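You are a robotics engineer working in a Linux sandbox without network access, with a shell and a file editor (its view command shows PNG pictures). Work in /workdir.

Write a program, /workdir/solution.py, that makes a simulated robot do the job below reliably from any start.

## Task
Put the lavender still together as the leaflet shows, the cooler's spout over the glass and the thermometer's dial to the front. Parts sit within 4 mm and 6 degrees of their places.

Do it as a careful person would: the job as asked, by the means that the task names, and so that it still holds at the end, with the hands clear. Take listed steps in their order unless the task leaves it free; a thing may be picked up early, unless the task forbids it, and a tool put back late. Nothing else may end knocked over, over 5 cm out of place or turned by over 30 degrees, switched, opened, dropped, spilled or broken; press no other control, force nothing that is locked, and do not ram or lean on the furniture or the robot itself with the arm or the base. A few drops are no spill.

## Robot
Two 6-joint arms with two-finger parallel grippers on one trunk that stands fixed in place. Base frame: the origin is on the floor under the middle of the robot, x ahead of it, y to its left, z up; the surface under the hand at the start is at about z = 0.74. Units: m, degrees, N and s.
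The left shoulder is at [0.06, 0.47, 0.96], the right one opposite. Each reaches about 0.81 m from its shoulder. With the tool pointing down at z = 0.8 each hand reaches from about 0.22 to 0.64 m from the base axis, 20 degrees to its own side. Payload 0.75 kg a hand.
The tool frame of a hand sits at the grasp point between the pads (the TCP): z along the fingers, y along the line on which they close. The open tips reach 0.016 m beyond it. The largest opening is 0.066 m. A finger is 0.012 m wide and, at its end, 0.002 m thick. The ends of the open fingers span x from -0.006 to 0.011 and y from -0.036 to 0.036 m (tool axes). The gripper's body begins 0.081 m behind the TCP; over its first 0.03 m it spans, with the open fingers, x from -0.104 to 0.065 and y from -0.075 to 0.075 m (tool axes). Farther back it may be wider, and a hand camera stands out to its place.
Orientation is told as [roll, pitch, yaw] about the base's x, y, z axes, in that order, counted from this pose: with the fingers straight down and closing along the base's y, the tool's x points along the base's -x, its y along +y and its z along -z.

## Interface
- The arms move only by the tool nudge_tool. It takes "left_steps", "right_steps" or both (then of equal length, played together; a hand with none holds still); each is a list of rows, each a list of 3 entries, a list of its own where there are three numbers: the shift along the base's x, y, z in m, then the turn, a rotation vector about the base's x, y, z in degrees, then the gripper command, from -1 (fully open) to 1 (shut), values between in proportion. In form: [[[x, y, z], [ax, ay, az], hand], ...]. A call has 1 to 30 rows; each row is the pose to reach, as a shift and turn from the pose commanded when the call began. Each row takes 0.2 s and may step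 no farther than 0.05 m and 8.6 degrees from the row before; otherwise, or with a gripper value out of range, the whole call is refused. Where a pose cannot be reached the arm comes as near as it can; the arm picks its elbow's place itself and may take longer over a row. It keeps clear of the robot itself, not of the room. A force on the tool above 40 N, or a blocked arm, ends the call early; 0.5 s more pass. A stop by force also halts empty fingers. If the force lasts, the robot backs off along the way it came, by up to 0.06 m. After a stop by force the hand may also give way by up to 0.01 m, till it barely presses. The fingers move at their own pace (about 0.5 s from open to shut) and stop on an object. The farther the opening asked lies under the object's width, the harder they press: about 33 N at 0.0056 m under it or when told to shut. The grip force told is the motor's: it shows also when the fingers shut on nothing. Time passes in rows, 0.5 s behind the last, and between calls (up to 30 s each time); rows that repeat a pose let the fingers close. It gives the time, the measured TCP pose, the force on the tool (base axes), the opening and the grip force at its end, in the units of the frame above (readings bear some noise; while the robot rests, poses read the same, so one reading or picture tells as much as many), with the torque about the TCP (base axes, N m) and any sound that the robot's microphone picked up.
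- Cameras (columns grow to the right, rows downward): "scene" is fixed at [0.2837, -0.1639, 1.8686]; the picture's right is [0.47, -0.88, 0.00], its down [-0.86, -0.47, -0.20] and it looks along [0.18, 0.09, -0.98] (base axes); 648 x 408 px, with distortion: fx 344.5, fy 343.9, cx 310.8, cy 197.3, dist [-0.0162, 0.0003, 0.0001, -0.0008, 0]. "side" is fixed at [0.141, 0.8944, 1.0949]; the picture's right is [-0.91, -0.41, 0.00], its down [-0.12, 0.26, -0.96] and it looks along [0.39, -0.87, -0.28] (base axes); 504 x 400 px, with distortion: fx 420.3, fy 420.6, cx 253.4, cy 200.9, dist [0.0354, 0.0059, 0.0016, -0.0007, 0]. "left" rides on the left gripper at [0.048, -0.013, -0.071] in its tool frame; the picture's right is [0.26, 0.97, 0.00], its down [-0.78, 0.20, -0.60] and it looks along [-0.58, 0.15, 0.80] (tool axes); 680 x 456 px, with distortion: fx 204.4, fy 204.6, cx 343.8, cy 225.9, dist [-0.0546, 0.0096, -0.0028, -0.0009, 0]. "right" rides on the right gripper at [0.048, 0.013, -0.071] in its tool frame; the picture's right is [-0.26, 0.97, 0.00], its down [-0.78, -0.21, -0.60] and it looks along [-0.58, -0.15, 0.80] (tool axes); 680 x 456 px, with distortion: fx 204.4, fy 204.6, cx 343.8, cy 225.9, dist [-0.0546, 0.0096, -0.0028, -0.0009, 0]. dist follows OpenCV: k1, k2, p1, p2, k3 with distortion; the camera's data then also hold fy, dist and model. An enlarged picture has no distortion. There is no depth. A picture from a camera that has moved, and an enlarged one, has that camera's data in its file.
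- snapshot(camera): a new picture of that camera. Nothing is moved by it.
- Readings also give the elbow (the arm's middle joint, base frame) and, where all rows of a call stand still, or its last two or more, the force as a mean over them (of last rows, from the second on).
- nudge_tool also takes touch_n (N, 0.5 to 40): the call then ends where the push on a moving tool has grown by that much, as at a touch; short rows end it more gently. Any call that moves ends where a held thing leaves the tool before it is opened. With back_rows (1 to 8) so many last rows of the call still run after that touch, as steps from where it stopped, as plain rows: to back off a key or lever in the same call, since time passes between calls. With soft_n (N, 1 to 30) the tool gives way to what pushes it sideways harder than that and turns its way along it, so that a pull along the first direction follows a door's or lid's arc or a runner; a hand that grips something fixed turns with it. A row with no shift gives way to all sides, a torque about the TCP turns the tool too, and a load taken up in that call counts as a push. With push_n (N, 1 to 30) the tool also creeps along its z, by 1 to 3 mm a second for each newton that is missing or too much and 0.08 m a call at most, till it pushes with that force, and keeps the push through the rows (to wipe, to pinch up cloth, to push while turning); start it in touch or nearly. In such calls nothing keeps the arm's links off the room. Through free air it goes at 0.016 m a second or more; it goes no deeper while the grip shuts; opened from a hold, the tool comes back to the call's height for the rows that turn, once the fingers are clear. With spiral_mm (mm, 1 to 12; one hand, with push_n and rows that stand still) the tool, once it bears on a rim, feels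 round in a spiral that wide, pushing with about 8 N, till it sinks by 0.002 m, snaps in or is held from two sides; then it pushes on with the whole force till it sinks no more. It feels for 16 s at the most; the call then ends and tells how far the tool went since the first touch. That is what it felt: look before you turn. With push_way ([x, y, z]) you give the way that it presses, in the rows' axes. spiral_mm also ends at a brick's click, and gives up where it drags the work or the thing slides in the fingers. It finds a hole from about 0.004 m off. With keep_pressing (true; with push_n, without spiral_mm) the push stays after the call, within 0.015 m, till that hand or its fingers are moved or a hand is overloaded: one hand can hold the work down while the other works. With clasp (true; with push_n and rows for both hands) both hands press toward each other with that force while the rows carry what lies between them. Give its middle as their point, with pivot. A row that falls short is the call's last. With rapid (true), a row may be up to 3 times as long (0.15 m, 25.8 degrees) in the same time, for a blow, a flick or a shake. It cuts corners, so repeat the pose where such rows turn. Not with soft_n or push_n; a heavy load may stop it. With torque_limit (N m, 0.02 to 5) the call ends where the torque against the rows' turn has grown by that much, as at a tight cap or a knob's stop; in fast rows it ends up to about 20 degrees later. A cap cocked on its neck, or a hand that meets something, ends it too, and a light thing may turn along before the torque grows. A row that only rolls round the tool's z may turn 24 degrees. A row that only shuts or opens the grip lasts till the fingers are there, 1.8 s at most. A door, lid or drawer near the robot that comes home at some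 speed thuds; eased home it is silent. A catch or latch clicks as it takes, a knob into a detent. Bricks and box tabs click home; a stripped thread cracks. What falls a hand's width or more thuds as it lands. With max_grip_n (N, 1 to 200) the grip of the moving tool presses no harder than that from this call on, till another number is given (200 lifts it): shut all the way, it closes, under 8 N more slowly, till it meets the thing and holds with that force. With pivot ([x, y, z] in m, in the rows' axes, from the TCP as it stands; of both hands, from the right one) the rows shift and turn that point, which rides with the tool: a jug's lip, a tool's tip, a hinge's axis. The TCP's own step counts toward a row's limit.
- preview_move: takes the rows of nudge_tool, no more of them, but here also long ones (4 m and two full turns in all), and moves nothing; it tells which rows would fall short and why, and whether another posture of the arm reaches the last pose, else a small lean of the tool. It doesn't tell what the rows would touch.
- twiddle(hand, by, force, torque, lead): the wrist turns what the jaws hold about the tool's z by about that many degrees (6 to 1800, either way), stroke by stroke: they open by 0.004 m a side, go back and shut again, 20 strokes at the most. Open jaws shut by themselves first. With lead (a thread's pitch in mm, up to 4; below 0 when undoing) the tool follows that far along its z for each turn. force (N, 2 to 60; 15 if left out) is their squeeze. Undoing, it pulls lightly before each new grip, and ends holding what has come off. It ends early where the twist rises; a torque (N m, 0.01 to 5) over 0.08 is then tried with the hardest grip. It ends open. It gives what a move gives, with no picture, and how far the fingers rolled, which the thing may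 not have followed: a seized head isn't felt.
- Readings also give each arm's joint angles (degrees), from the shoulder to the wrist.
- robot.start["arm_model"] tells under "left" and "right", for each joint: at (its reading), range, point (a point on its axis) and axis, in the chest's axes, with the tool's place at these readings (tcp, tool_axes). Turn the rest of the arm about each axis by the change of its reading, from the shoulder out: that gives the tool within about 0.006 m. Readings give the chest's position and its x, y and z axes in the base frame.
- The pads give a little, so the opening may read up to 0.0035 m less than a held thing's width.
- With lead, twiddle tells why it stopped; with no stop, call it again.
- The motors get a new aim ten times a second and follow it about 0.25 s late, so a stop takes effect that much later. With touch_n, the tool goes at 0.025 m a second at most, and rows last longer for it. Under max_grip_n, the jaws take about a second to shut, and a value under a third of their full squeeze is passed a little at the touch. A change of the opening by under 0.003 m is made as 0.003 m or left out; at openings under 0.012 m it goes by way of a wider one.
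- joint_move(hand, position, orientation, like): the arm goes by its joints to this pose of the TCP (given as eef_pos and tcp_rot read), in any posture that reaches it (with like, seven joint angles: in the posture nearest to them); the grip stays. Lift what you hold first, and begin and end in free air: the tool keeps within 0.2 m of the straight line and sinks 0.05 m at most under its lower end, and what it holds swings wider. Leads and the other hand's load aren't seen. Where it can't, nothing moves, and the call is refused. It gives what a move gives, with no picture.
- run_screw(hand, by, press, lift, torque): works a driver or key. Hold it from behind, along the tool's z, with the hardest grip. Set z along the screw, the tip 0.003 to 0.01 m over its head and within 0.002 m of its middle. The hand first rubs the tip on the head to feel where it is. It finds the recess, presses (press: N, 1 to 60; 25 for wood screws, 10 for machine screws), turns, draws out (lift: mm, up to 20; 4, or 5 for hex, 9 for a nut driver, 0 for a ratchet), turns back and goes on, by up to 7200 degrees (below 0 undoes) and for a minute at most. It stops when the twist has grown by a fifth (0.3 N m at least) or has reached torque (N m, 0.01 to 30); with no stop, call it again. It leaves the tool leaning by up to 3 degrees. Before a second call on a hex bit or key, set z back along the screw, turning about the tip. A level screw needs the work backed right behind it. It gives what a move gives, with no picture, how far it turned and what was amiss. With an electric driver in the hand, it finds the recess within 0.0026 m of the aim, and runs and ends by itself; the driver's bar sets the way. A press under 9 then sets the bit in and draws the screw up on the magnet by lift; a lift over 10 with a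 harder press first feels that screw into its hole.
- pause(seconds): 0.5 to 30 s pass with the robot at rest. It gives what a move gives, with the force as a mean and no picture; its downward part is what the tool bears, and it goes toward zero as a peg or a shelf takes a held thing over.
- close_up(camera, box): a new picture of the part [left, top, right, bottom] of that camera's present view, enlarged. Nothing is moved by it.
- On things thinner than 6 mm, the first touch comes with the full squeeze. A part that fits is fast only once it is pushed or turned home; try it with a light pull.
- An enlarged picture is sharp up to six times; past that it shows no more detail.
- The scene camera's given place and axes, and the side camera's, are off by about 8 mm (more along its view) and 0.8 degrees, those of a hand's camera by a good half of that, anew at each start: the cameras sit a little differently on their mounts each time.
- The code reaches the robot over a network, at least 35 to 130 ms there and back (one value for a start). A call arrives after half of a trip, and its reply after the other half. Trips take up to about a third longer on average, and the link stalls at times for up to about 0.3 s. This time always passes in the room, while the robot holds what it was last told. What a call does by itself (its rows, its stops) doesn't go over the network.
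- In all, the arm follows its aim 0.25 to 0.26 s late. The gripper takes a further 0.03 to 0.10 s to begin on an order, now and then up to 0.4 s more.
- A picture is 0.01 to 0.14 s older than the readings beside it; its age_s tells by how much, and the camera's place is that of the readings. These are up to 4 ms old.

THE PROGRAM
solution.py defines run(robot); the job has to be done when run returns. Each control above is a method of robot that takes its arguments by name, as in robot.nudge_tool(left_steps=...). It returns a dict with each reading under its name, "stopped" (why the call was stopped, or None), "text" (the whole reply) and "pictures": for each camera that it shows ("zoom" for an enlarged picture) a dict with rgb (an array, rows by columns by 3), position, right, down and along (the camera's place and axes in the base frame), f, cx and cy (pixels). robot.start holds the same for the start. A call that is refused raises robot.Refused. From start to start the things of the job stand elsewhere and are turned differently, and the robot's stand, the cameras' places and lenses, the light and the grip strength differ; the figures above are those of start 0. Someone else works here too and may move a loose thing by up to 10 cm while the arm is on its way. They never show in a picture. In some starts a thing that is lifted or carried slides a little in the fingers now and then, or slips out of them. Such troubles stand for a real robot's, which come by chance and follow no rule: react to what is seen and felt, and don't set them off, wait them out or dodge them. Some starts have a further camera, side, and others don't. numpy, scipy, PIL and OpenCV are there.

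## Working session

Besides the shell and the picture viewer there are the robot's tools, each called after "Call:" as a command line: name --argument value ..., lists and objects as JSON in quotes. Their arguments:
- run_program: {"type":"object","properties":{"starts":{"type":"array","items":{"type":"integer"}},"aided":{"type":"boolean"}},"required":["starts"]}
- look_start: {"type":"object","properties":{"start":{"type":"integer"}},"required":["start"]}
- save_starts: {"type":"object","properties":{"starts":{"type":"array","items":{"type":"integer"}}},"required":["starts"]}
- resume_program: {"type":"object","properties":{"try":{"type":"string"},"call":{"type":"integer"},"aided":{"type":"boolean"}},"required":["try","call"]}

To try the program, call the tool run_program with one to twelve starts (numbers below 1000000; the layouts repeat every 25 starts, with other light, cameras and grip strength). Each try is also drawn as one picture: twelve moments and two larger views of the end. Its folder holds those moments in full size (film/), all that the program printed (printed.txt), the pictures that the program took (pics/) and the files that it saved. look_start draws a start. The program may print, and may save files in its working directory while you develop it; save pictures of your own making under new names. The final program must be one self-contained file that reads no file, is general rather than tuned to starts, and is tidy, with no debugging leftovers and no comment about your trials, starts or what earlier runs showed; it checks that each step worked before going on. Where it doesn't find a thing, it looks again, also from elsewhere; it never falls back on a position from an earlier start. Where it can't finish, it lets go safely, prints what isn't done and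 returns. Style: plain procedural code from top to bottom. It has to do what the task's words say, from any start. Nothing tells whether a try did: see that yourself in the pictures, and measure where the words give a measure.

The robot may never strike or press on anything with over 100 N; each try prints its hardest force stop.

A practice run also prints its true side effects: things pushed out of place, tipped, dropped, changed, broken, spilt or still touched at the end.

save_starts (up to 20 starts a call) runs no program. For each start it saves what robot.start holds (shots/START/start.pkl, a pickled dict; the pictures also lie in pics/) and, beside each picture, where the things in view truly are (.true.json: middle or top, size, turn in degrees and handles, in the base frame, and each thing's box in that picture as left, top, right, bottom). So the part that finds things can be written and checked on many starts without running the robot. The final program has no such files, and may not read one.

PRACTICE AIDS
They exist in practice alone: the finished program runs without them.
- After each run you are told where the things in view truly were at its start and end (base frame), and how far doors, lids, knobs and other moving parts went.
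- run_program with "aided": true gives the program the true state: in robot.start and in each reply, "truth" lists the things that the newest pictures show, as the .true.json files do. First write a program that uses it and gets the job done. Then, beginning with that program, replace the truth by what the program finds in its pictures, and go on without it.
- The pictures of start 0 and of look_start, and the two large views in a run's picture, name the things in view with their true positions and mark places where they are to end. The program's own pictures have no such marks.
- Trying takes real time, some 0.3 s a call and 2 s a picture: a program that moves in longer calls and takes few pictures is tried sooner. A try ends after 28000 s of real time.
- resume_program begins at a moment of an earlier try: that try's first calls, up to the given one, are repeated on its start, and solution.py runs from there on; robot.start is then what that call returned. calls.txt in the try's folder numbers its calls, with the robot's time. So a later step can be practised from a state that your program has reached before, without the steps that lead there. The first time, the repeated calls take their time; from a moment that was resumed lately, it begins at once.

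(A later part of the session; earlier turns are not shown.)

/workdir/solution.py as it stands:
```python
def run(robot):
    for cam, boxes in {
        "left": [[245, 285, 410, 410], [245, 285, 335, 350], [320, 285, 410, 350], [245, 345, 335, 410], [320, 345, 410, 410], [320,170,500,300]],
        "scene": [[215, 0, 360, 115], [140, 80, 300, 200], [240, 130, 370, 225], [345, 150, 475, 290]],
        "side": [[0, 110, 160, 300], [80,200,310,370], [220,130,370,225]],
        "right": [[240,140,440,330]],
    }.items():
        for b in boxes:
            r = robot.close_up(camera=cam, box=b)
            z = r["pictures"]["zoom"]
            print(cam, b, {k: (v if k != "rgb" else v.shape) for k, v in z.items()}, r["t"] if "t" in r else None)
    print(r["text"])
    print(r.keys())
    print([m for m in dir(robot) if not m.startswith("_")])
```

View /workdir/v/a.png

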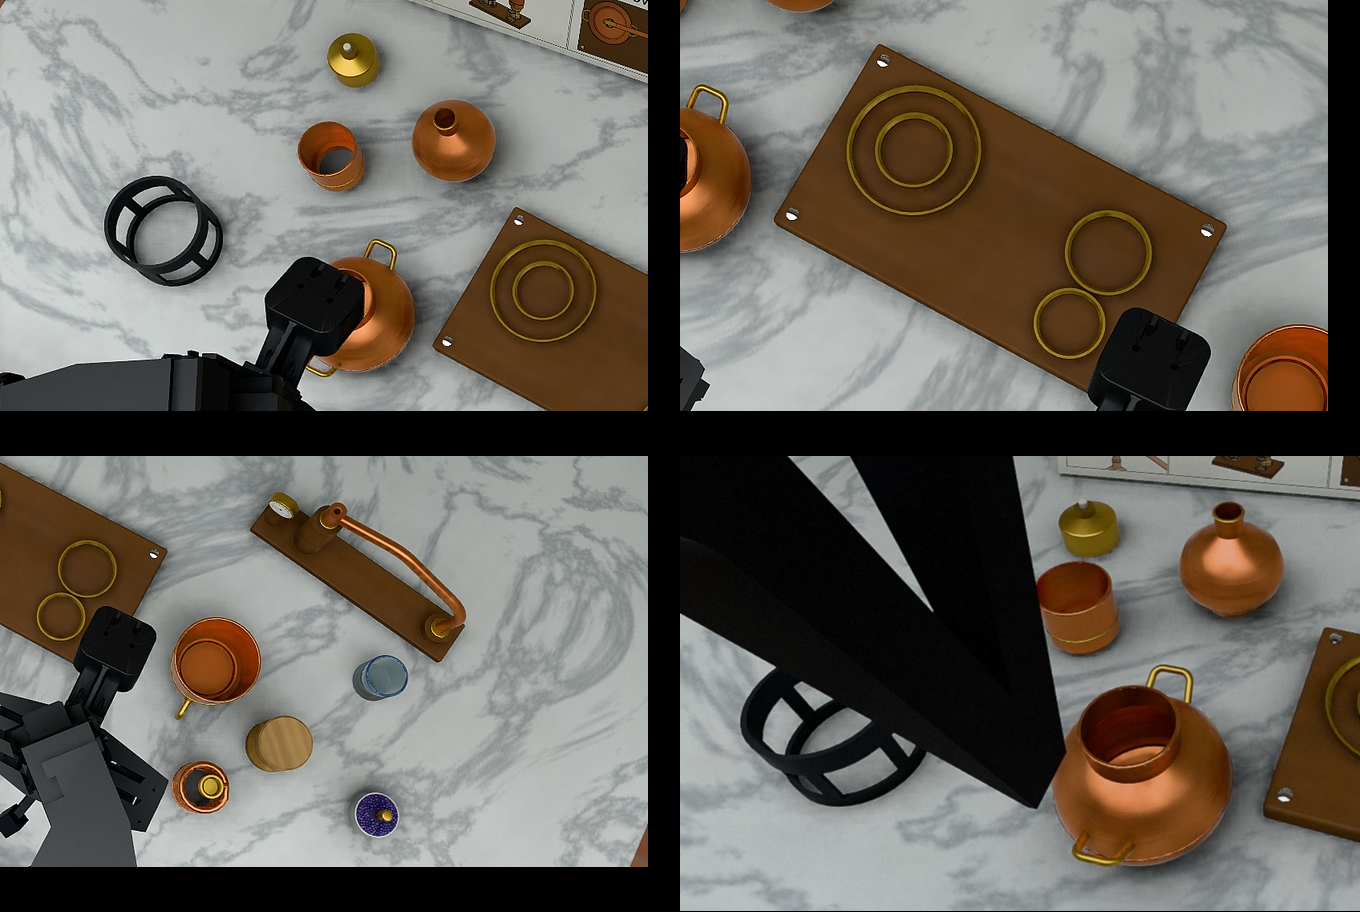

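View /workdir/v/b.png

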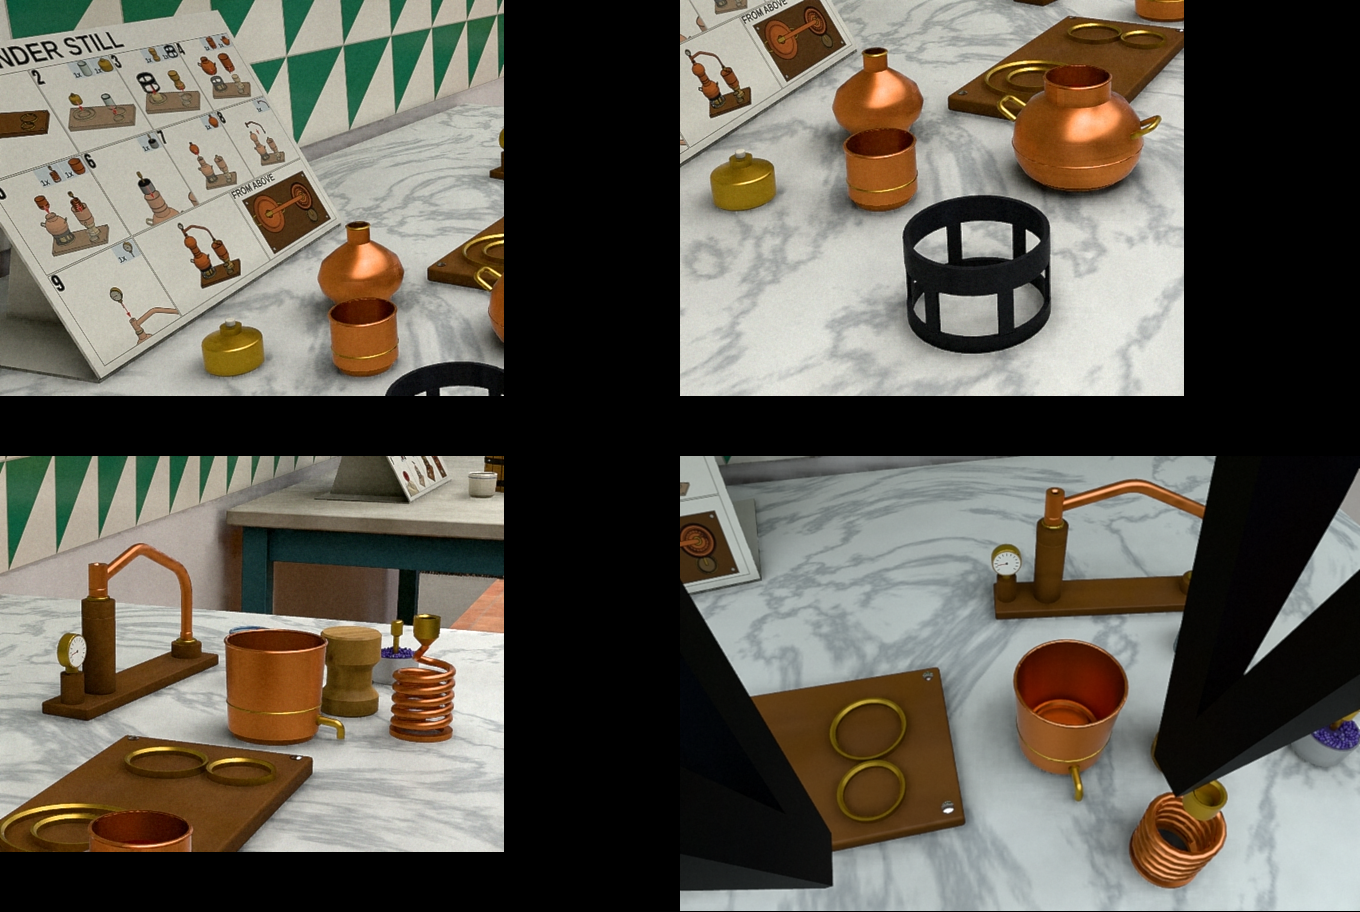

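```bash
cd /workdir; python3 -c "
import cv2,numpy as np,pickle
ims=[]
for s in range(25):
    S=pickle.load(open(f'shots/{s}/start.pkl','rb'))
    P=S['pictures']
    sc=P['scene']
    print(s,list(P.keys()),sc['rgb'].shape,sc['f'],np.round(sc['position'],2),np.round(sc['along'],2),'hand',P['left']['rgb'].shape,P['left']['f'],P['left']['dist'][:2],'sh',S['arm_model']['left']['point'][1],S['chest position'])
    # rectify to the table
    xs=np.arange(0.95,0.2,-0.0025); ys=np.arange(0.6,-0.6,-0.0025)
    X,Y=np.meshgrid(xs,ys,indexing='ij')
    W=np.stack([X,Y,np.full_like(X,0.752)],-1)-sc['position']
    x=W@sc['right']/(W@sc['along']);y=W@sc['down']/(W@sc['along'])
    r2=x*x+y*y;k=1+sc['dist'][0]*r2+sc['dist'][1]*r2*r2
    im=cv2.remap(sc['rgb'][...,::-1],(x*k*sc['f']+sc['cx']).astype('f'),(y*k*sc['fy']+sc['cy']).astype('f'),cv2.INTER_LINEAR)
    cv2.putText(im,str(s),(5,25),0,0.8,(0,0,255),2)
    ims.append(im)
ims+= [ims[0]*0]*3
cv2.imwrite('v/a.png',np.vstack([np.hstack(ims[i:i+4]) for i in range(0,16,4)]))
cv2.imwrite('v/b.png',np.vstack([np.hstack(ims[i:i+4]) for i in range(16,28,4)]))
"
```

```text
0 ['scene', 'right', 'left', 'side'] (408, 648, 3) 344.5 [ 0.28 -0.16  1.87] [ 0.18  0.09 -0.98] hand (456, 680, 3) 204.4 [-0.0546  0.0096] sh [0.06, 0.47, 0.0] [0.0, 0.0, 0.9601]
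1 ['scene', 'right', 'left', 'side'] (408, 648, 3) 436.4 [0.26 0.32 1.91] [ 0.25 -0.22 -0.94] hand (456, 680, 3) 204.4 [-0.0546  0.0096] sh [0.06, 0.47, 0.0] [0.0, -0.0, 0.96]
2 ['scene', 'right', 'left', 'side'] (408, 648, 3) 547.9 [ 0.32 -0.05  1.9 ] [ 0.22  0.03 -0.97] hand (456, 680, 3) 204.4 [-0.0546  0.0096] sh [0.06, 0.47, 0.0] [0.0, 0.0002, 0.9601]
3 ['scene', 'right', 'left', 'side'] (408, 648, 3) 411.9 [0.43 0.11 1.95] [ 0.11 -0.08 -0.99] hand (456, 680, 3) 204.4 [-0.0546  0.0096] sh [0.06, 0.47, 0.0] [0.0002, -0.0, 0.96]
4 ['scene', 'right', 'left', 'side'] (408, 648, 3) 342.0 [0.34 0.19 1.88] [ 0.14 -0.18 -0.97] hand (456, 680, 3) 204.4 [-0.0546  0.0096] sh [0.06, 0.47, 0.0] [-0.0001, 0.0001, 0.9598]
5 ['scene', 'right', 'left', 'side'] (408, 648, 3) 523.5 [0.37 0.02 2.05] [ 0.09  0.02 -1.  ] hand (456, 680, 3) 204.4 [-0.0546  0.0096] sh [0.06, 0.47, 0.0] [-0.0001, 0.0001, 0.9602]
6 ['scene', 'right', 'left', 'side'] (408, 648, 3) 554.9 [-0.04 -0.21  2.25] [ 0.34  0.11 -0.94] hand (456, 680, 3) 204.4 [-0.0546  0.0096] sh [0.06, 0.47, 0.0] [-0.0, 0.0, 0.9599]
7 ['scene', 'right', 'left', 'side'] (408, 648, 3) 356.2 [0.3  0.29 1.84] [ 0.2  -0.26 -0.94] hand (456, 680, 3) 204.4 [-0.0546  0.0096] sh [0.06, 0.47, 0.0] [-0.0001, 0.0, 0.9601]
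8 ['scene', 'right', 'left', 'side'] (408, 648, 3) 554.9 [ 0.06 -0.01  2.28] [ 0.27  0.01 -0.96] hand (456, 680, 3) 204.4 [-0.0546  0.0096] sh [0.06, 0.47, 0.0] [0.0, 0.0001, 0.9599]
9 ['scene', 'right', 'left', 'side'] (408, 648, 3) 554.9 [0.11 0.3  2.23] [ 0.26 -0.22 -0.94] hand (456, 680, 3) 204.4 [-0.0546  0.0096] sh [0.06, 0.47, 0.0] [-0.0002, 0.0002, 0.96]
10 ['scene', 'right', 'left', 'side'] (408, 648, 3) 554.9 [0.12 0.08 2.19] [ 0.26 -0.08 -0.96] hand (456, 680, 3) 204.4 [-0.0546  0.0096] sh [0.06, 0.47, 0.0] [0.0001, 0.0001, 0.96]
11 ['scene', 'right', 'left', 'side'] (408, 648, 3) 467.8 [0.67 0.02 1.9 ] [-0.13 -0.03 -0.99] hand (456, 680, 3) 204.4 [-0.0546  0.0096] sh [0.06, 0.47, 0.0] [-0.0, 0.0, 0.9599]
12 ['scene', 'right', 'left', 'side'] (408, 648, 3) 393.2 [ 0.66 -0.05  1.98] [-0.1   0.   -0.99] hand (456, 680, 3) 204.4 [-0.0546  0.0096] sh [0.06, 0.47, 0.0] [0.0002, 0.0, 0.9601]
13 ['scene', 'right', 'left', 'side'] (408, 648, 3) 341.7 [0.27 0.24 1.86] [ 0.19 -0.22 -0.96] hand (456, 680, 3) 204.4 [-0.0546  0.0096] sh [0.06, 0.47, 0.0] [-0.0, -0.0003, 0.96]
14 ['scene', 'right', 'left', 'side'] (408, 648, 3) 554.9 [ 0.03 -0.28  2.22] [ 0.36  0.19 -0.91] hand (456, 680, 3) 204.4 [-0.0546  0.0096] sh [0.06, 0.47, 0.0] [-0.0, 0.0, 0.96]
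15 ['scene', 'right', 'left', 'side'] (408, 648, 3) 502.1 [ 0.31 -0.01  1.9 ] [ 0.17 -0.03 -0.98] hand (456, 680, 3) 204.4 [-0.0546  0.0096] sh [0.06, 0.47, 0.0] [-0.0001, 0.0001, 0.9601]
16 ['scene', 'right', 'left', 'side'] (408, 648, 3) 465.8 [ 0.19 -0.04  1.89] [ 0.27  0.05 -0.96] hand (456, 680, 3) 204.4 [-0.0546  0.0096] sh [0.06, 0.47, 0.0] [0.0002, -0.0001, 0.96]
17 ['scene', 'right', 'left', 'side'] (408, 648, 3) 359.7 [0.29 0.22 1.9 ] [ 0.16 -0.2  -0.97] hand (456, 680, 3) 204.4 [-0.0546  0.0096] sh [0.06, 0.47, 0.0] [-0.0001, -0.0001, 0.9599]
18 ['scene', 'right', 'left', 'side'] (408, 648, 3) 554.9 [0.1  0.32 2.23] [ 0.29 -0.2  -0.94] hand (456, 680, 3) 204.4 [-0.0546  0.0096] sh [0.06, 0.47, 0.0] [-0.0, 0.0002, 0.9601]
19 ['scene', 'right', 'left', 'side'] (408, 648, 3) 391.1 [0.25 0.37 1.89] [ 0.27 -0.24 -0.93] hand (456, 680, 3) 204.4 [-0.0546  0.0096] sh [0.06, 0.47, 0.0] [0.0001, -0.0001, 0.9603]
20 ['scene', 'right', 'left', 'side'] (408, 648, 3) 554.9 [0.12 0.02 1.89] [ 0.33  0.   -0.95] hand (456, 680, 3) 204.4 [-0.0546  0.0096] sh [0.06, 0.47, 0.0] [-0.0001, 0.0002, 0.9602]
21 ['scene', 'right', 'left', 'side'] (408, 648, 3) 354.5 [0.22 0.31 1.83] [ 0.22 -0.31 -0.93] hand (456, 680, 3) 204.4 [-0.0546  0.0096] sh [0.06, 0.47, 0.0] [-0.0001, -0.0, 0.96]
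22 ['scene', 'right', 'left', 'side'] (408, 648, 3) 333.1 [ 0.54 -0.12  1.98] [ 0.    0.08 -1.  ] hand (456, 680, 3) 204.4 [-0.0546  0.0096] sh [0.06, 0.47, 0.0] [-0.0001, 0.0, 0.9601]
23 ['scene', 'right', 'left', 'side'] (408, 648, 3) 384.6 [ 0.27 -0.28  1.9 ] [ 0.25  0.19 -0.95] hand (456, 680, 3) 204.4 [-0.0546  0.0096] sh [0.06, 0.47, 0.0] [-0.0001, -0.0001, 0.96]
24 ['scene', 'right', 'left', 'side'] (408, 648, 3) 432.8 [ 0.16 -0.05  1.96] [ 0.23  0.04 -0.97] hand (456, 680, 3) 204.4 [-0.0546  0.0096] sh [0.06, 0.47, 0.0] [0.0002, -0.0001, 0.9603]
```

View /workdir/v/a.png

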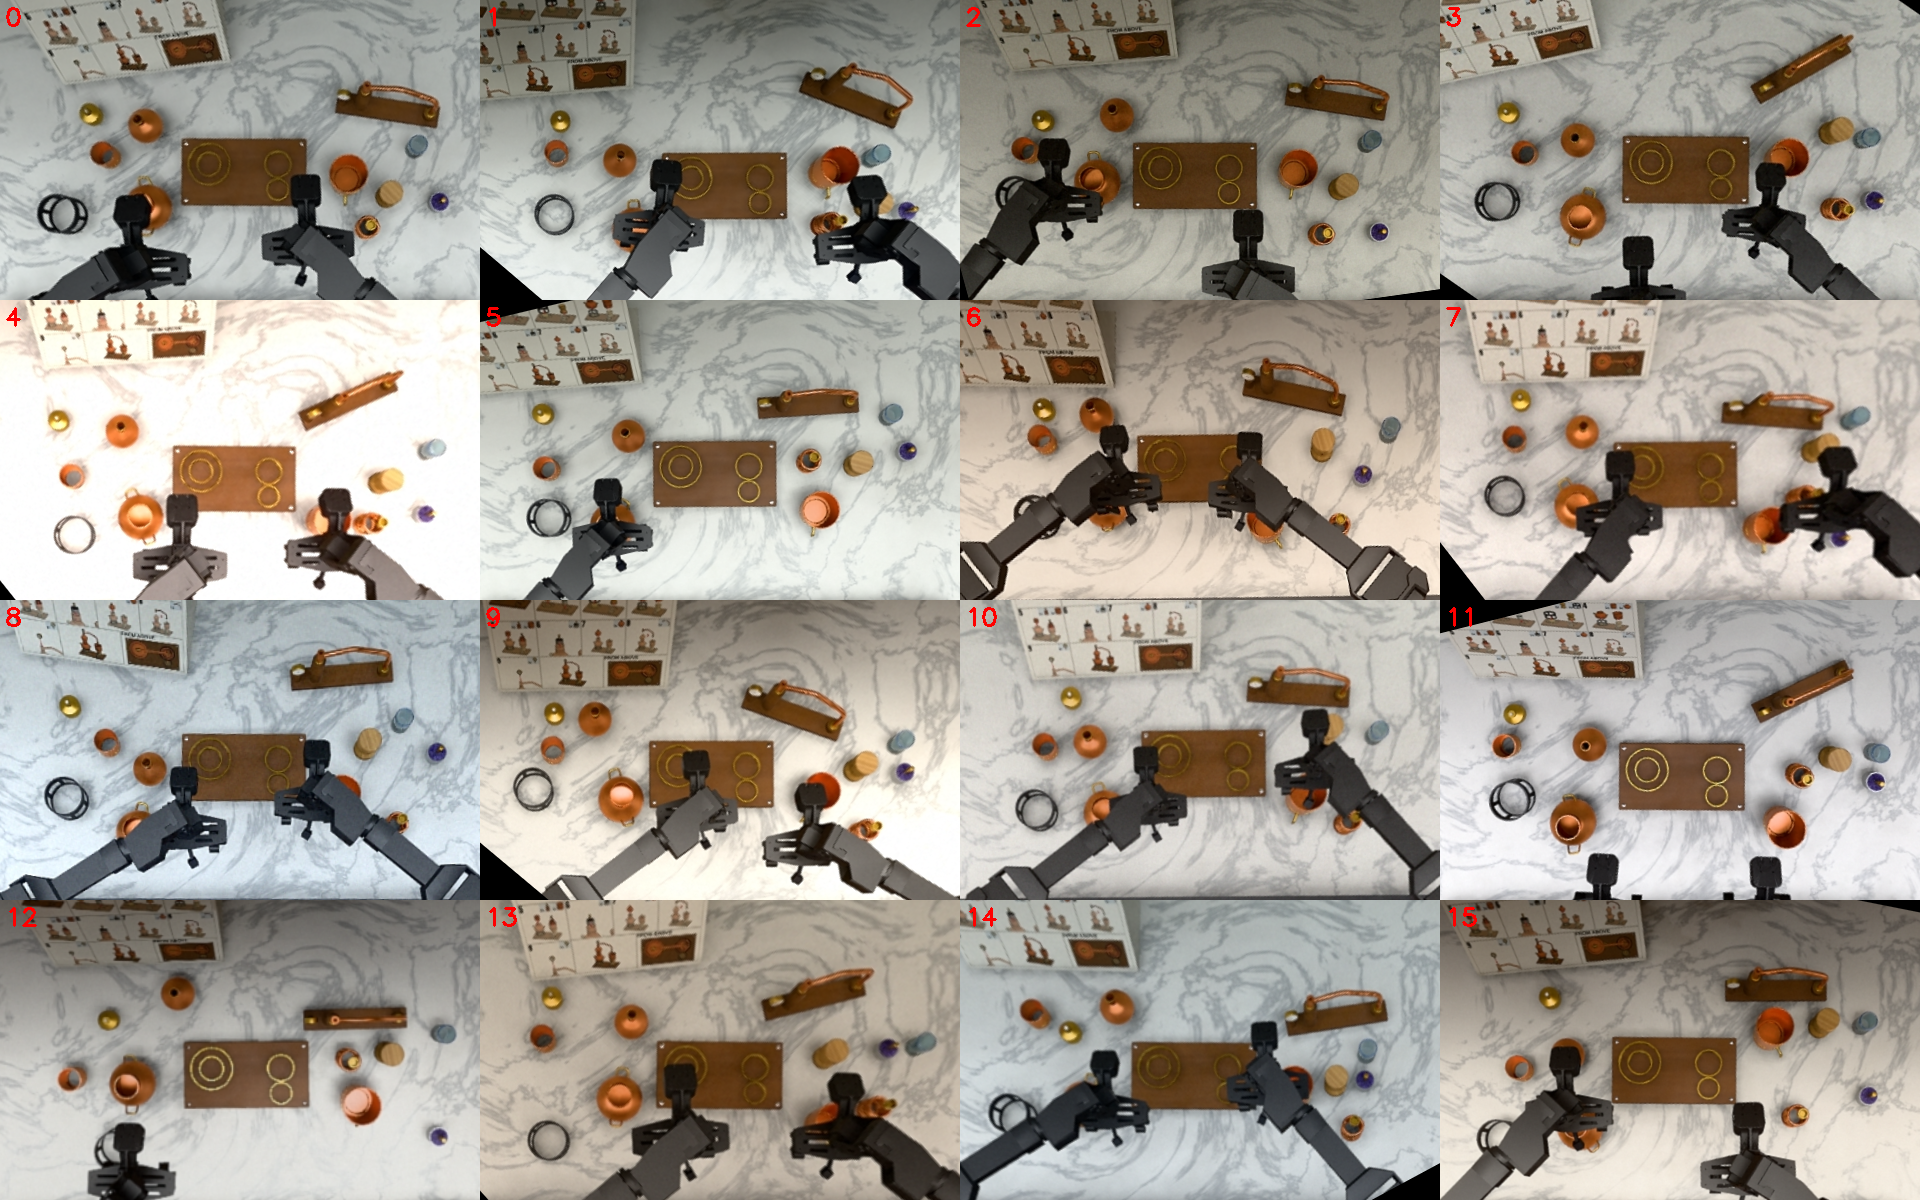

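```bash
cd /workdir; python3 -c "
import cv2,numpy as np,pickle,json,glob
ims=[]
for s in range(25):
    S=pickle.load(open(f'shots/{s}/start.pkl','rb'))
    for c in ['left','right']:
        im=cv2.resize(S['pictures'][c]['rgb'][::-1,::-1,::-1],(238,160),interpolation=cv2.INTER_AREA)
        cv2.putText(im,str(s),(5,25),0,0.8,(0,0,255),2)
        ims.append(im)
ims+= [ims[0]*0]*6
cv2.imwrite('v/a.png',np.vstack([np.hstack(ims[i:i+8]) for i in range(0,56,8)]))
A={}
for s in range(25):
    T={}
    for f in glob.glob(f'shots/{s}/pics/*.true.json'):
        for t in json.load(open(f))['things']: T[t['name']]=t
    for n,t in T.items(): A.setdefault(n,[]).append(t['centre'][:2]+[t['yaw']]+t['size'])
for n,a in A.items():
    a=np.array(a);sh=np.array([0.06,0.47*np.sign(a[0,1])]);d=np.linalg.norm(a[:,:2]-sh,axis=1)
    print(n,len(a),a.min(0),a.max(0),'d',d.min().round(3),d.max().round(3))
"
```

```text
spirit burner 25 [ 5.95e-01  2.74e-01 -1.27e+02  5.00e-02  5.00e-02  4.20e-02] [ 7.11e-01  4.40e-01 -6.40e+01  5.00e-02  5.00e-02  4.20e-02] d 0.57 0.654
stove ring 25 [ 3.36e-01  3.19e-01 -1.23e+02  9.40e-02  9.40e-02  5.80e-02] [  0.469   0.456 -57.      0.094   0.094   0.058] d 0.282 0.41
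still pot 25 [  0.341   0.163 -31.      0.146   0.109   0.088] [ 0.497  0.277 38.     0.146  0.109  0.088] d 0.353 0.491
still column 25 [ 4.81e-01  2.85e-01 -1.28e+02  5.60e-02  5.50e-02  5.00e-02] [ 6.54e-01  4.39e-01 -6.00e+01  5.60e-02  5.50e-02  5.00e-02] d 0.429 0.6
lavender sieve 25 [ 3.47e-01 -4.90e-01 -1.26e+02  4.70e-02  4.70e-02  6.20e-02] [ 5.79e-01 -3.36e-01 -5.70e+01  4.70e-02  4.70e-02  6.20e-02] d 0.295 0.523
onion dome 25 [ 5.01e-01  1.40e-01 -1.30e+02  8.40e-02  8.40e-02  8.60e-02] [  0.715   0.29  -54.      0.084   0.084   0.086] d 0.501 0.726
catch glass 25 [ 4.83e-01 -4.91e-01 -1.22e+02  4.40e-02  4.40e-02  5.20e-02] [ 6.56e-01 -3.41e-01 -5.20e+01  4.40e-02  4.40e-02  5.20e-02] d 0.442 0.597
cooler pedestal 25 [ 4.12e-01 -3.73e-01 -1.24e+02  5.60e-02  5.60e-02  7.50e-02] [  0.626  -0.232 -52.      0.056   0.056   0.075] d 0.381 0.576
cooler bucket 25 [ 3.55e-01 -2.72e-01 -1.23e+02  8.80e-02  1.09e-01  8.50e-02] [  0.596  -0.171 -54.      0.088   0.109   0.085] d 0.386 0.582
cooling coil 25 [ 3.25e-01 -3.94e-01 -1.28e+02  5.50e-02  5.50e-02  1.05e-01] [ 5.49e-01 -2.34e-01 -5.80e+01  5.50e-02  5.50e-02  1.05e-01] d 0.283 0.537
swan neck pipe 25 [ 6.48e-01 -3.73e-01 -1.12e+02  1.92e-01  2.20e-02  1.29e-01] [ 7.83e-01 -2.21e-01 -5.90e+01  1.92e-01  2.20e-02  1.29e-01] d 0.613 0.751
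dial thermometer 25 [ 6.43e-01 -2.44e-01 -1.12e+02  3.20e-02  1.20e-02  5.70e-02] [ 7.71e-01 -9.80e-02 -5.90e+01  3.20e-02  1.20e-02  5.70e-02] d 0.626 0.756
pipe rest 7 [ 6.59e-01 -3.55e-01 -9.50e+01  2.55e-01  5.20e-02  1.00e-01] [ 7.78e-01 -2.26e-01 -6.00e+01  2.55e-01  5.20e-02  1.00e-01] d 0.613 0.751
```

View /workdir/v/a.png

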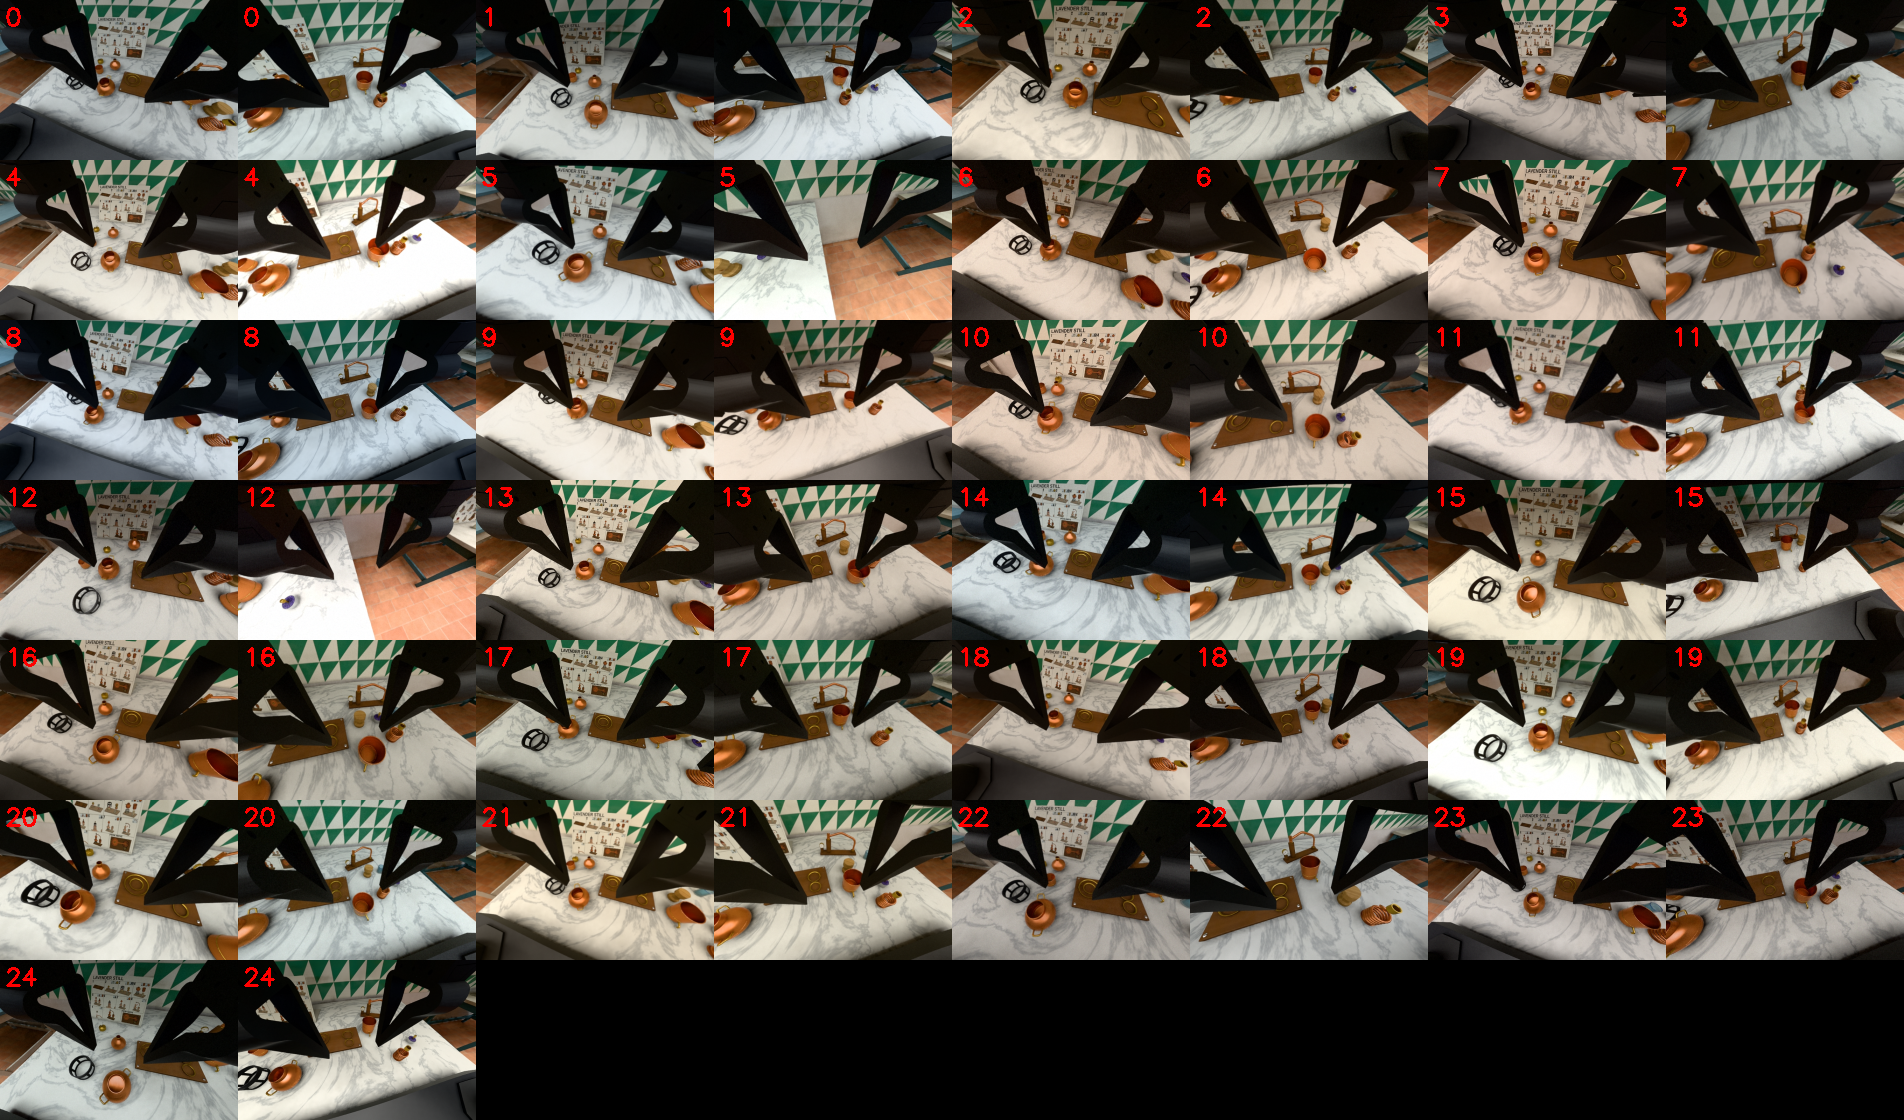

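```bash
mkdir -p /workdir/dev; cd /workdir; cat > dev/kin0.py <<'EOF'
import time, pickle
import numpy as np, cv2
from scipy.spatial.transform import Rotation as Rot
R0 = np.diag([-1.0, 1.0, -1.0])
def rpy(r): return Rot.from_euler("xyz", r, degrees=True).as_matrix() @ R0
def to_rpy(R): return Rot.from_matrix(R @ R0).as_euler("xyz", degrees=True)
def tool(az, tilt, roll=0):
    return Rot.from_euler("ZY", [az, -tilt], degrees=True).as_matrix() @ R0 @ Rot.from_euler("z", roll, degrees=True).as_matrix()
ST = {}
LOG = []
def note(r, tag=""):
    ST.update({k: v for k, v in r.items() if k != "pictures"})
    LOG.append((tag, {k: v for k, v in r.items() if k != "pictures"}))
    return r
def pose(h): return np.array(ST[h + "_eef_pos"]), rpy(ST[h + "_tcp_rot"])
def go(robot, h, p, R, g=-1, step=0.03, hold=1, **kw):
    p0, Ra = pose(h)
    d = np.array(p) - p0
    w = Rot.from_matrix(R @ Ra.T).as_rotvec(degrees=True)
    n = int(max(1, np.ceil(np.linalg.norm(d) / step), np.ceil(np.linalg.norm(w) / 7)))
    n = min(n, 30 - hold)
    rows = [[(d * (i + 1) / n).tolist(), (w * (i + 1) / n).tolist(), g] for i in range(n)]
    rows += [rows[-1]] * hold
    return note(robot.nudge_tool(**{h + "_steps": rows}, **kw), "go")
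def err(h, p, R):
    p0, Ra = pose(h)
    return np.round((p0 - p) * 1000, 1), np.round(Rot.from_matrix(Ra @ R.T).as_rotvec(degrees=True), 1)
EOF
cat dev/kin0.py > solution.py; cat >> solution.py <<'EOF'
def run(robot):
    note(robot.start)
    t0 = time.time()
    r = go(robot, "left", [0.2, 0.2, 1.1], tool(-60, 0))
    print(r["text"], r.keys(), list(r["pictures"].keys()), time.time() - t0)
    t0 = time.time()
    r = go(robot, "right", [0.2, -0.2, 1.1], tool(60, 0))
    print(list(r["pictures"].keys()), time.time() - t0)
    t0 = time.time()
    r = robot.snapshot(camera="scene")
    print(r["text"], r.keys(), list(r["pictures"].keys()), time.time() - t0)
    for b in ([100, 100, 300, 230], [300, 100, 500, 230], [250, 200, 360, 270]):
        t0 = time.time()
        r = robot.close_up(camera="scene", box=b)
        print(time.time() - t0)
    p, R = np.array([0.45, -0.1, 0.95]), tool(40, 30)
    for i in range(6):
        t0 = time.time()
        r = go(robot, "right", p, R)
        print(i, err("right", p, R), r["right_contact_force"], r["t"], time.time() - t0)
    robot.close_up(camera="right", box=[200, 50, 500, 250])
    robot.close_up(camera="right", box=[200, 0, 500, 100])
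    robot.snapshot(camera="right")
    for d in ([0.001, 0, 0], [0.001, 0, 0], [0.001, 0, 0], [0.001, 0, 0], [-0.001, 0, 0], [-0.001, 0, 0], [-0.001, 0, 0], [-0.001, 0, 0], [0, 0.002, 0], [0, 0.002, 0], [0, 0.002, 0], [0, -0.002, 0], [0, -0.002, 0], [0, -0.002, 0], [0, 0, .002], [0, 0, .002], [0, 0, .002], [0, 0, -.002], [0, 0, -.002], [0, 0, -.002]):
        t0 = time.time()
        r = note(robot.nudge_tool(right_steps=[[d, [0, 0, 0], -1]] * 2))
        print(d, err("right", p, R), r["right_contact_force"], r["right_joint angles"], round(time.time() - t0, 2))
    r = robot.pause(seconds=2)
    print(r["text"])
    r = robot.preview_move(right_steps=[[[0.3, 0, 0], [0, 0, 0], -1]])
    print(r)
EOF
```

```text
(no output)
```

Call:
run_program --starts '[4]'

```text
start 4: the program ran to its end; ended at 37 s after 37 calls; force stops 0; side effects: none; picture: runs/005_start4/film.png
truly, at the start (base frame, m): spirit burner middle [0.654, 0.44, 0.761], turned -64.0 degrees; stove ring middle [0.368, 0.396, 0.769], turned -105.0 degrees; still pot middle [0.413, 0.234, 0.784], turned 21.0 degrees; still column middle [0.511, 0.403, 0.765], turned -86.0 degrees; lavender sieve middle [0.425, -0.478, 0.771], turned -109.0 degrees; onion dome middle [0.624, 0.28, 0.783], turned -130.0 degrees; catch glass middle [0.587, -0.491, 0.766], turned -91.0 degrees; cooler pedestal middle [0.505, -0.37, 0.777], turned -74.0 degrees; cooler bucket middle [0.397, -0.221, 0.782], turned -97.0 degrees; cooling coil middle [0.4, -0.333, 0.792], turned -58.0 degrees; swan neck pipe middle [0.719, -0.305, 0.821], turned -66.0 degrees; dial thermometer middle [0.666, -0.186, 0.788], turned -66.0 degrees
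truly, at the end (base frame, m): spirit burner middle [0.654, 0.44, 0.761], turned -64.0 degrees; stove ring middle [0.368, 0.396, 0.769], turned -105.0 degrees; still pot middle [0.413, 0.234, 0.784], turned 21.0 degrees; still column middle [0.511, 0.403, 0.765], turned -86.0 degrees; lavender sieve middle [0.425, -0.478, 0.771], turned -109.0 degrees; onion dome middle [0.624, 0.28, 0.783], turned -130.0 degrees; catch glass middle [0.587, -0.491, 0.766], turned -91.0 degrees; cooler pedestal middle [0.505, -0.37, 0.777], turned -74.0 degrees; cooler bucket middle [0.397, -0.221, 0.782], turned -97.0 degrees; cooling coil middle [0.4, -0.333, 0.792], turned -58.0 degrees; swan neck pipe middle [0.719, -0.305, 0.821], turned -66.0 degrees; dial thermometer middle [0.666, -0.186, 0.788], turned -66.0 degrees; pipe rest middle [0.712, -0.29, 0.79], turned -66.0 degrees
.4, -2.5] [44.5, 19.5, 0.0, 90.2, -3.5, 40.6, 6.7] 0.48
[0, 0.002, 0] (array([ 0. ,  1.9, -1. ]), array([ 0. ,  0.1, -0.3])) [-7.5, -8.2, -2.5] [44.5, 19.7, 0.0, 89.9, -3.5, 40.7, 6.7] 0.49
[0, -0.002, 0] (array([ 0.1,  2. , -1. ]), array([ 0. ,  0.1, -0.3])) [-1.0, -1.2, 0.8] [44.5, 19.7, 0.0, 89.9, -3.5, 40.7, 6.7] 0.5
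[0, -0.002, 0] (array([ 0.6,  1.5, -1.3]), array([-0.1,  0.1, -0.1])) [1.3, 2.5, 1.7] [44.4, 19.7, 0.0, 89.9, -3.4, 40.7, 6.3] 0.76
[0, -0.002, 0] (array([ 0.6,  0.7, -2.1]), array([-0.1,  0.2,  0. ])) [4.0, 4.4, 2.1] [44.3, 19.7, 0.0, 90.1, -3.3, 40.6, 6.2] 0.51
[0, 0, 0.002] (array([ 0.9, -0.1, -2.3]), array([-0.1,  0.2,  0. ])) [5.3, 5.5, 1.3] [44.2, 19.7, 0.0, 90.1, -3.2, 40.6, 6.1] 0.51
[0, 0, 0.002] (array([ 1.3, -1. , -2.8]), array([-0.2,  0.2, -0. ])) [2.0, 3.4, -1.3] [44.1, 19.7, 0.0, 90.2, -3.1, 40.7, 5.9] 0.53
[0, 0, 0.002] (array([ 0.6, -1.5, -3.3]), array([-0.5,  0.4,  0.1])) [0.5, -0.4, -2.3] [44.1, 19.6, 0.0, 90.1, -3.2, 40.9, 5.9] 0.49
[0, 0, -0.002] (array([ 0.7, -1.5, -3.1]), array([-0.5,  0.4,  0.1])) [2.1, 1.6, -1.4] [44.1, 19.6, 0.0, 90.1, -3.2, 40.9, 5.9] 0.71
[0, 0, -0.002] (array([ 1.4, -1.1, -2.6]), array([-0.3,  0.2,  0.1])) [3.8, 3.7, 0.8] [44.1, 19.6, 0.0, 90.2, -3.2, 40.7, 5.8] 0.48
[0, 0, -0.002] (array([ 1.9, -0.9, -2.3]), array([-0.1,  0. ,  0.1])) [1.5, 1.2, 2.0] [44.1, 19.6, 0.0, 90.2, -3.3, 40.5, 5.9] 0.48
t: 36.7
left_eef_pos: [0.2003, 0.2004, 1.1001]
left_tcp_rot: [-0.6, 0.4, -59.7]
left_contact_force: [1.2, -2.2, 1.2]
left_mean force: [1.26, -2.05, 0.07]
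left_wrist_torque: [-0.03, 0.0, 0.0]
left_width: 0.0661
left_gripper_force: 0.0
left_joint angles: [62.1, -9.8, 0.0, 93.3, 0.6, 97.0, 2.5]
left_elbow: [0.0639, 0.4629, 1.2659]
right_eef_pos: [0.4518, -0.1009, 0.9475]
right_tcp_rot: [-0.2, -29.9, 40.1]
right_contact_force: [1.4, 1.3, 1.4]
right_mean force: [1.71, 1.43, 1.54]
right_wrist_torque: [-0.12, 0.21, -0.01]
right_width: 0.0661
right_gripper_force: 0.0
right_joint angles: [44.1, 19.6, 0.0, 90.2, -3.3, 40.5, 5.9]
right_elbow: [0.1729, -0.3609, 1.2229]
chest position: [-0.0001, 0.0001, 0.9598]
chest axes: [[1.0, 0.0, 0.0], [0.0, 1.0, 0.0], [0.0, 0.0, 1.0]]
{'stopped': None, 'text': 'right hand would fall short: row 1 (row 1: the arm is stretched; short by 0.116 m and 0.0 degrees; no clear posture reaches the last pose from here)', 'right hand would fall short': 'row 1 (row 1: the arm is stretched; short by 0.116 m and 0.0 degrees; no clear posture reaches the last pose from here)', 'pictures': {}}
```

```bash
cd /workdir; sed -n '20,75p' runs/005_start4/printed.txt | cut -c1-420; ls runs/005_start4/pics | grep png | tr '\n' ' '
```

```text
chest axes: [[1.0, 0.0, 0.0], [0.0, 1.0, 0.0], [0.0, 0.0, 1.0]] dict_keys(['stopped', 'text', 't', 'left_eef_pos', 'left_tcp_rot', 'left_contact_force', 'left_wrist_torque', 'left_width', 'left_gripper_force', 'left_joint angles', 'left_elbow', 'right_eef_pos', 'right_tcp_rot', 'right_contact_force', 'right_wrist_torque', 'right_width', 'right_gripper_force', 'right_joint angles', 'right_elbow', "left joints allow a 
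[] 1.3206932544708252
taken dict_keys(['stopped', 'text', 'taken', 'pictures']) ['scene'] 1.2279939651489258
0.7142031192779541
0.5685207843780518
0.6019861698150635
0 (array([-7.2, -5.5, -5.4]), array([-0.7,  0.4,  0.9])) [-6.1, -6.8, -0.5] 8.6 1.475285291671753
1 (array([0.8, 1. , 0.9]), array([ 0.5, -0.3, -0.1])) [-7.8, -6.8, -1.7] 9.6 0.5609273910522461
2 (array([0.6, 0.6, 0.7]), array([ 0.1,  0.1, -0.1])) [-9.0, -6.8, -1.5] 10.7 0.5639503002166748
3 (array([0.6, 0.7, 0.7]), array([ 0. ,  0. , -0.1])) [-1.3, -1.2, 1.7] 11.7 0.6939735412597656
4 (array([0.7, 0.7, 0.6]), array([ 0. ,  0. , -0.1])) [1.6, 3.3, 2.5] 12.7 0.4913909435272217
5 (array([ 0.3,  0.4, -0.7]), array([ 0. ,  0. , -0.1])) [3.9, 4.2, 2.4] 13.7 0.5004270076751709
[0.001, 0, 0] (array([ 0.9, -0.3, -1.3]), array([0., 0., 0.])) [2.3, 1.5, 1.1] [44.2, 19.5, 0.0, 90.2, -3.2, 40.5, 6.1] 0.51
[0.001, 0, 0] (array([ 1.5, -0.9, -1.2]), array([0., 0., 0.])) [-1.6, -0.9, 0.7] [44.1, 19.5, 0.0, 90.2, -3.1, 40.5, 5.9] 0.51
[0.001, 0, 0] (array([ 2.2, -1.5, -1.1]), array([0., 0., 0.])) [-5.2, -4.7, -0.9] [43.9, 19.5, 0.0, 90.2, -3.0, 40.5, 5.7] 0.72
[0.001, 0, 0] (array([ 2.3, -1.5, -1. ]), array([0., 0., 0.])) [-4.5, -3.4, -1.0] [43.9, 19.5, 0.0, 90.2, -3.0, 40.5, 5.7] 0.54
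[-0.001, 0, 0] (array([ 2.4, -1.4, -1. ]), array([0., 0., 0.])) [-3.6, -3.8, -0.5] [43.9, 19.5, 0.0, 90.2, -3.0, 40.5, 5.7] 0.54
[-0.001, 0, 0] (array([ 2.4, -1.4, -1. ]), array([ 0. ,  0. , -0.1])) [-1.1, -2.3, 0.1] [43.9, 19.5, 0.0, 90.1, -3.0, 40.5, 5.7] 0.79
[-0.001, 0, 0] (array([ 2.4, -1.5, -1.1]), array([ 0. ,  0. , -0.1])) [0.7, 0.8, 1.9] [43.9, 19.5, 0.0, 90.2, -3.0, 40.5, 5.7] 0.54
[-0.001, 0, 0] (array([ 2.3, -1.6, -1.2]), array([ 0.1,  0.1, -0.1])) [4.0, 3.5, 1.5] [43.9, 19.5, 0.0, 90.2, -3.0, 40.5, 5.8] 0.7
[0, 0.002, 0] (array([ 0.9, -0.2, -1.4]), array([ 0.1,  0.1, -0.2])) [-2.4, -3.3, 1.1] [44.2, 19.5, 0.0, 90.2, -3.3, 40.5, 6.3] 0.48
[0, 0.002, 0] (array([-0.6,  1.3, -1.5]), array([ 0. ,  0.1, -0.3])) [-7.3, -7.4, -2.5] [44.5, 19.5, 0.0, 90.2, -3.5, 40.6, 6.7] 0.48
[0, 0.002, 0] (array([ 0. ,  1.9, -1. ]), array([ 0. ,  0.1, -0.3])) [-7.5, -8.2, -2.5] [44.5, 19.7, 0.0, 89.9, -3.5, 40.7, 6.7] 0.49
[0, -0.002, 0] (array([ 0.1,  2. , -1. ]), array([ 0. ,  0.1, -0.3])) [-1.0, -1.2, 0.8] [44.5, 19.7, 0.0, 89.9, -3.5, 40.7, 6.7] 0.5
[0, -0.002, 0] (array([ 0.6,  1.5, -1.3]), array([-0.1,  0.1, -0.1])) [1.3, 2.5, 1.7] [44.4, 19.7, 0.0, 89.9, -3.4, 40.7, 6.3] 0.76
[0, -0.002, 0] (array([ 0.6,  0.7, -2.1]), array([-0.1,  0.2,  0. ])) [4.0, 4.4, 2.1] [44.3, 19.7, 0.0, 90.1, -3.3, 40.6, 6.2] 0.51
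[0, 0, 0.002] (array([ 0.9, -0.1, -2.3]), array([-0.1,  0.2,  0. ])) [5.3, 5.5, 1.3] [44.2, 19.7, 0.0, 90.1, -3.2, 40.6, 6.1] 0.51
[0, 0, 0.002] (array([ 1.3, -1. , -2.8]), array([-0.2,  0.2, -0. ])) [2.0, 3.4, -1.3] [44.1, 19.7, 0.0, 90.2, -3.1, 40.7, 5.9] 0.53
[0, 0, 0.002] (array([ 0.6, -1.5, -3.3]), array([-0.5,  0.4,  0.1])) [0.5, -0.4, -2.3] [44.1, 19.6, 0.0, 90.1, -3.2, 40.9, 5.9] 0.49
[0, 0, -0.002] (array([ 0.7, -1.5, -3.1]), array([-0.5,  0.4,  0.1])) [2.1, 1.6, -1.4] [44.1, 19.6, 0.0, 90.1, -3.2, 40.9, 5.9] 0.71
[0, 0, -0.002] (array([ 1.4, -1.1, -2.6]), array([-0.3,  0.2,  0.1])) [3.8, 3.7, 0.8] [44.1, 19.6, 0.0, 90.2, -3.2, 40.7, 5.8] 0.48
[0, 0, -0.002] (array([ 1.9, -0.9, -2.3]), array([-0.1,  0. ,  0.1])) [1.5, 1.2, 2.0] [44.1, 19.6, 0.0, 90.2, -3.3, 40.5, 5.9] 0.48
t: 36.7
left_eef_pos: [0.2003, 0.2004, 1.1001]
left_tcp_rot: [-0.6, 0.4, -59.7]
left_contact_force: [1.2, -2.2, 1.2]
left_mean force: [1.26, -2.05, 0.07]
left_wrist_torque: [-0.03, 0.0, 0.0]
left_width: 0.0661
left_gripper_force: 0.0
left_joint angles: [62.1, -9.8, 0.0, 93.3, 0.6, 97.0, 2.5]
left_elbow: [0.0639, 0.4629, 1.2659]
right_eef_pos: [0.4518, -0.1009, 0.9475]
right_tcp_rot: [-0.2, -29.9, 40.1]
right_contact_force: [1.4, 1.3, 1.4]
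right_mean force: [1.71, 1.43, 1.54]
right_wrist_torque: [-0.12, 0.21, -0.01]
right_width: 0.0661
right_gripper_force: 0.0
right_joint angles: [44.1, 19.6, 0.0, 90.2, -3.3, 40.5, 5.9]
right_elbow: [0.1729, -0.3609, 1.2229]
chest position: [-0.0001, 0.0001, 0.9598]
chest axes: [[1.0, 0.0, 0.0], [0.0, 1.0, 0.0], [0.0, 0.0, 1.0]]
{'stopped': None, 'text': 'right hand would fall short: row 1 (row 1: the arm is stretched; short by 0.116 m and 0.0 degrees; no clear posture reaches the last pose from here)', 'right hand would fall short': 'row 1 (row 1: the arm is stretched; short by 0.116 m and 0.0 degrees; no clear posture reaches the last pose from here)', 'pictures': {}}
000_left.png 000_right.png 000_scene.png 000_side.png 004_scene.png 005_zoom.png 006_zoom.png 007_zoom.png 015_zoom.png 016_zoom.png 017_right.png 
```

```bash
cd /workdir; sed -n '1,21p' runs/005_start4/printed.txt | cut -c1-900 | tail -n 8; python3 -c "
import cv2,numpy as np
def L(n): return cv2.imread(f'runs/005_start4/pics/{n}.png')
def pad(a,h=456,w=680):
    o=np.zeros((h,w,3),np.uint8);o[:a.shape[0],:a.shape[1]]=a;return o
cv2.imwrite('v/a.png',np.vstack([np.hstack([pad(L('004_scene')),pad(L('005_zoom')),pad(L('007_zoom'))]),np.hstack([pad(L(n)[::-1,::-1]) for n in ['017_right','015_zoom','016_zoom']])]))
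"
```

```text
right_width: 0.0661
right_gripper_force: 0.0
right_joint angles: [52.6, 19.4, 0.0, 74.1, 0.1, 87.5, 52.4]
right_elbow: [0.1549, -0.3459, 1.223]
left joints allow a turn about the tool's z of: [170.0, -170.0]
chest position: [-0.0001, 0.0001, 0.9598]
chest axes: [[1.0, 0.0, 0.0], [0.0, 1.0, 0.0], [0.0, 0.0, 1.0]] dict_keys(['stopped', 'text', 't', 'left_eef_pos', 'left_tcp_rot', 'left_contact_force', 'left_wrist_torque', 'left_width', 'left_gripper_force', 'left_joint angles', 'left_elbow', 'right_eef_pos', 'right_tcp_rot', 'right_contact_force', 'right_wrist_torque', 'right_width', 'right_gripper_force', 'right_joint angles', 'right_elbow', "left joints allow a turn about the tool's z of", 'chest position', 'chest axes', 'pictures']) [] 1.353600263595581
[] 1.3206932544708252
```

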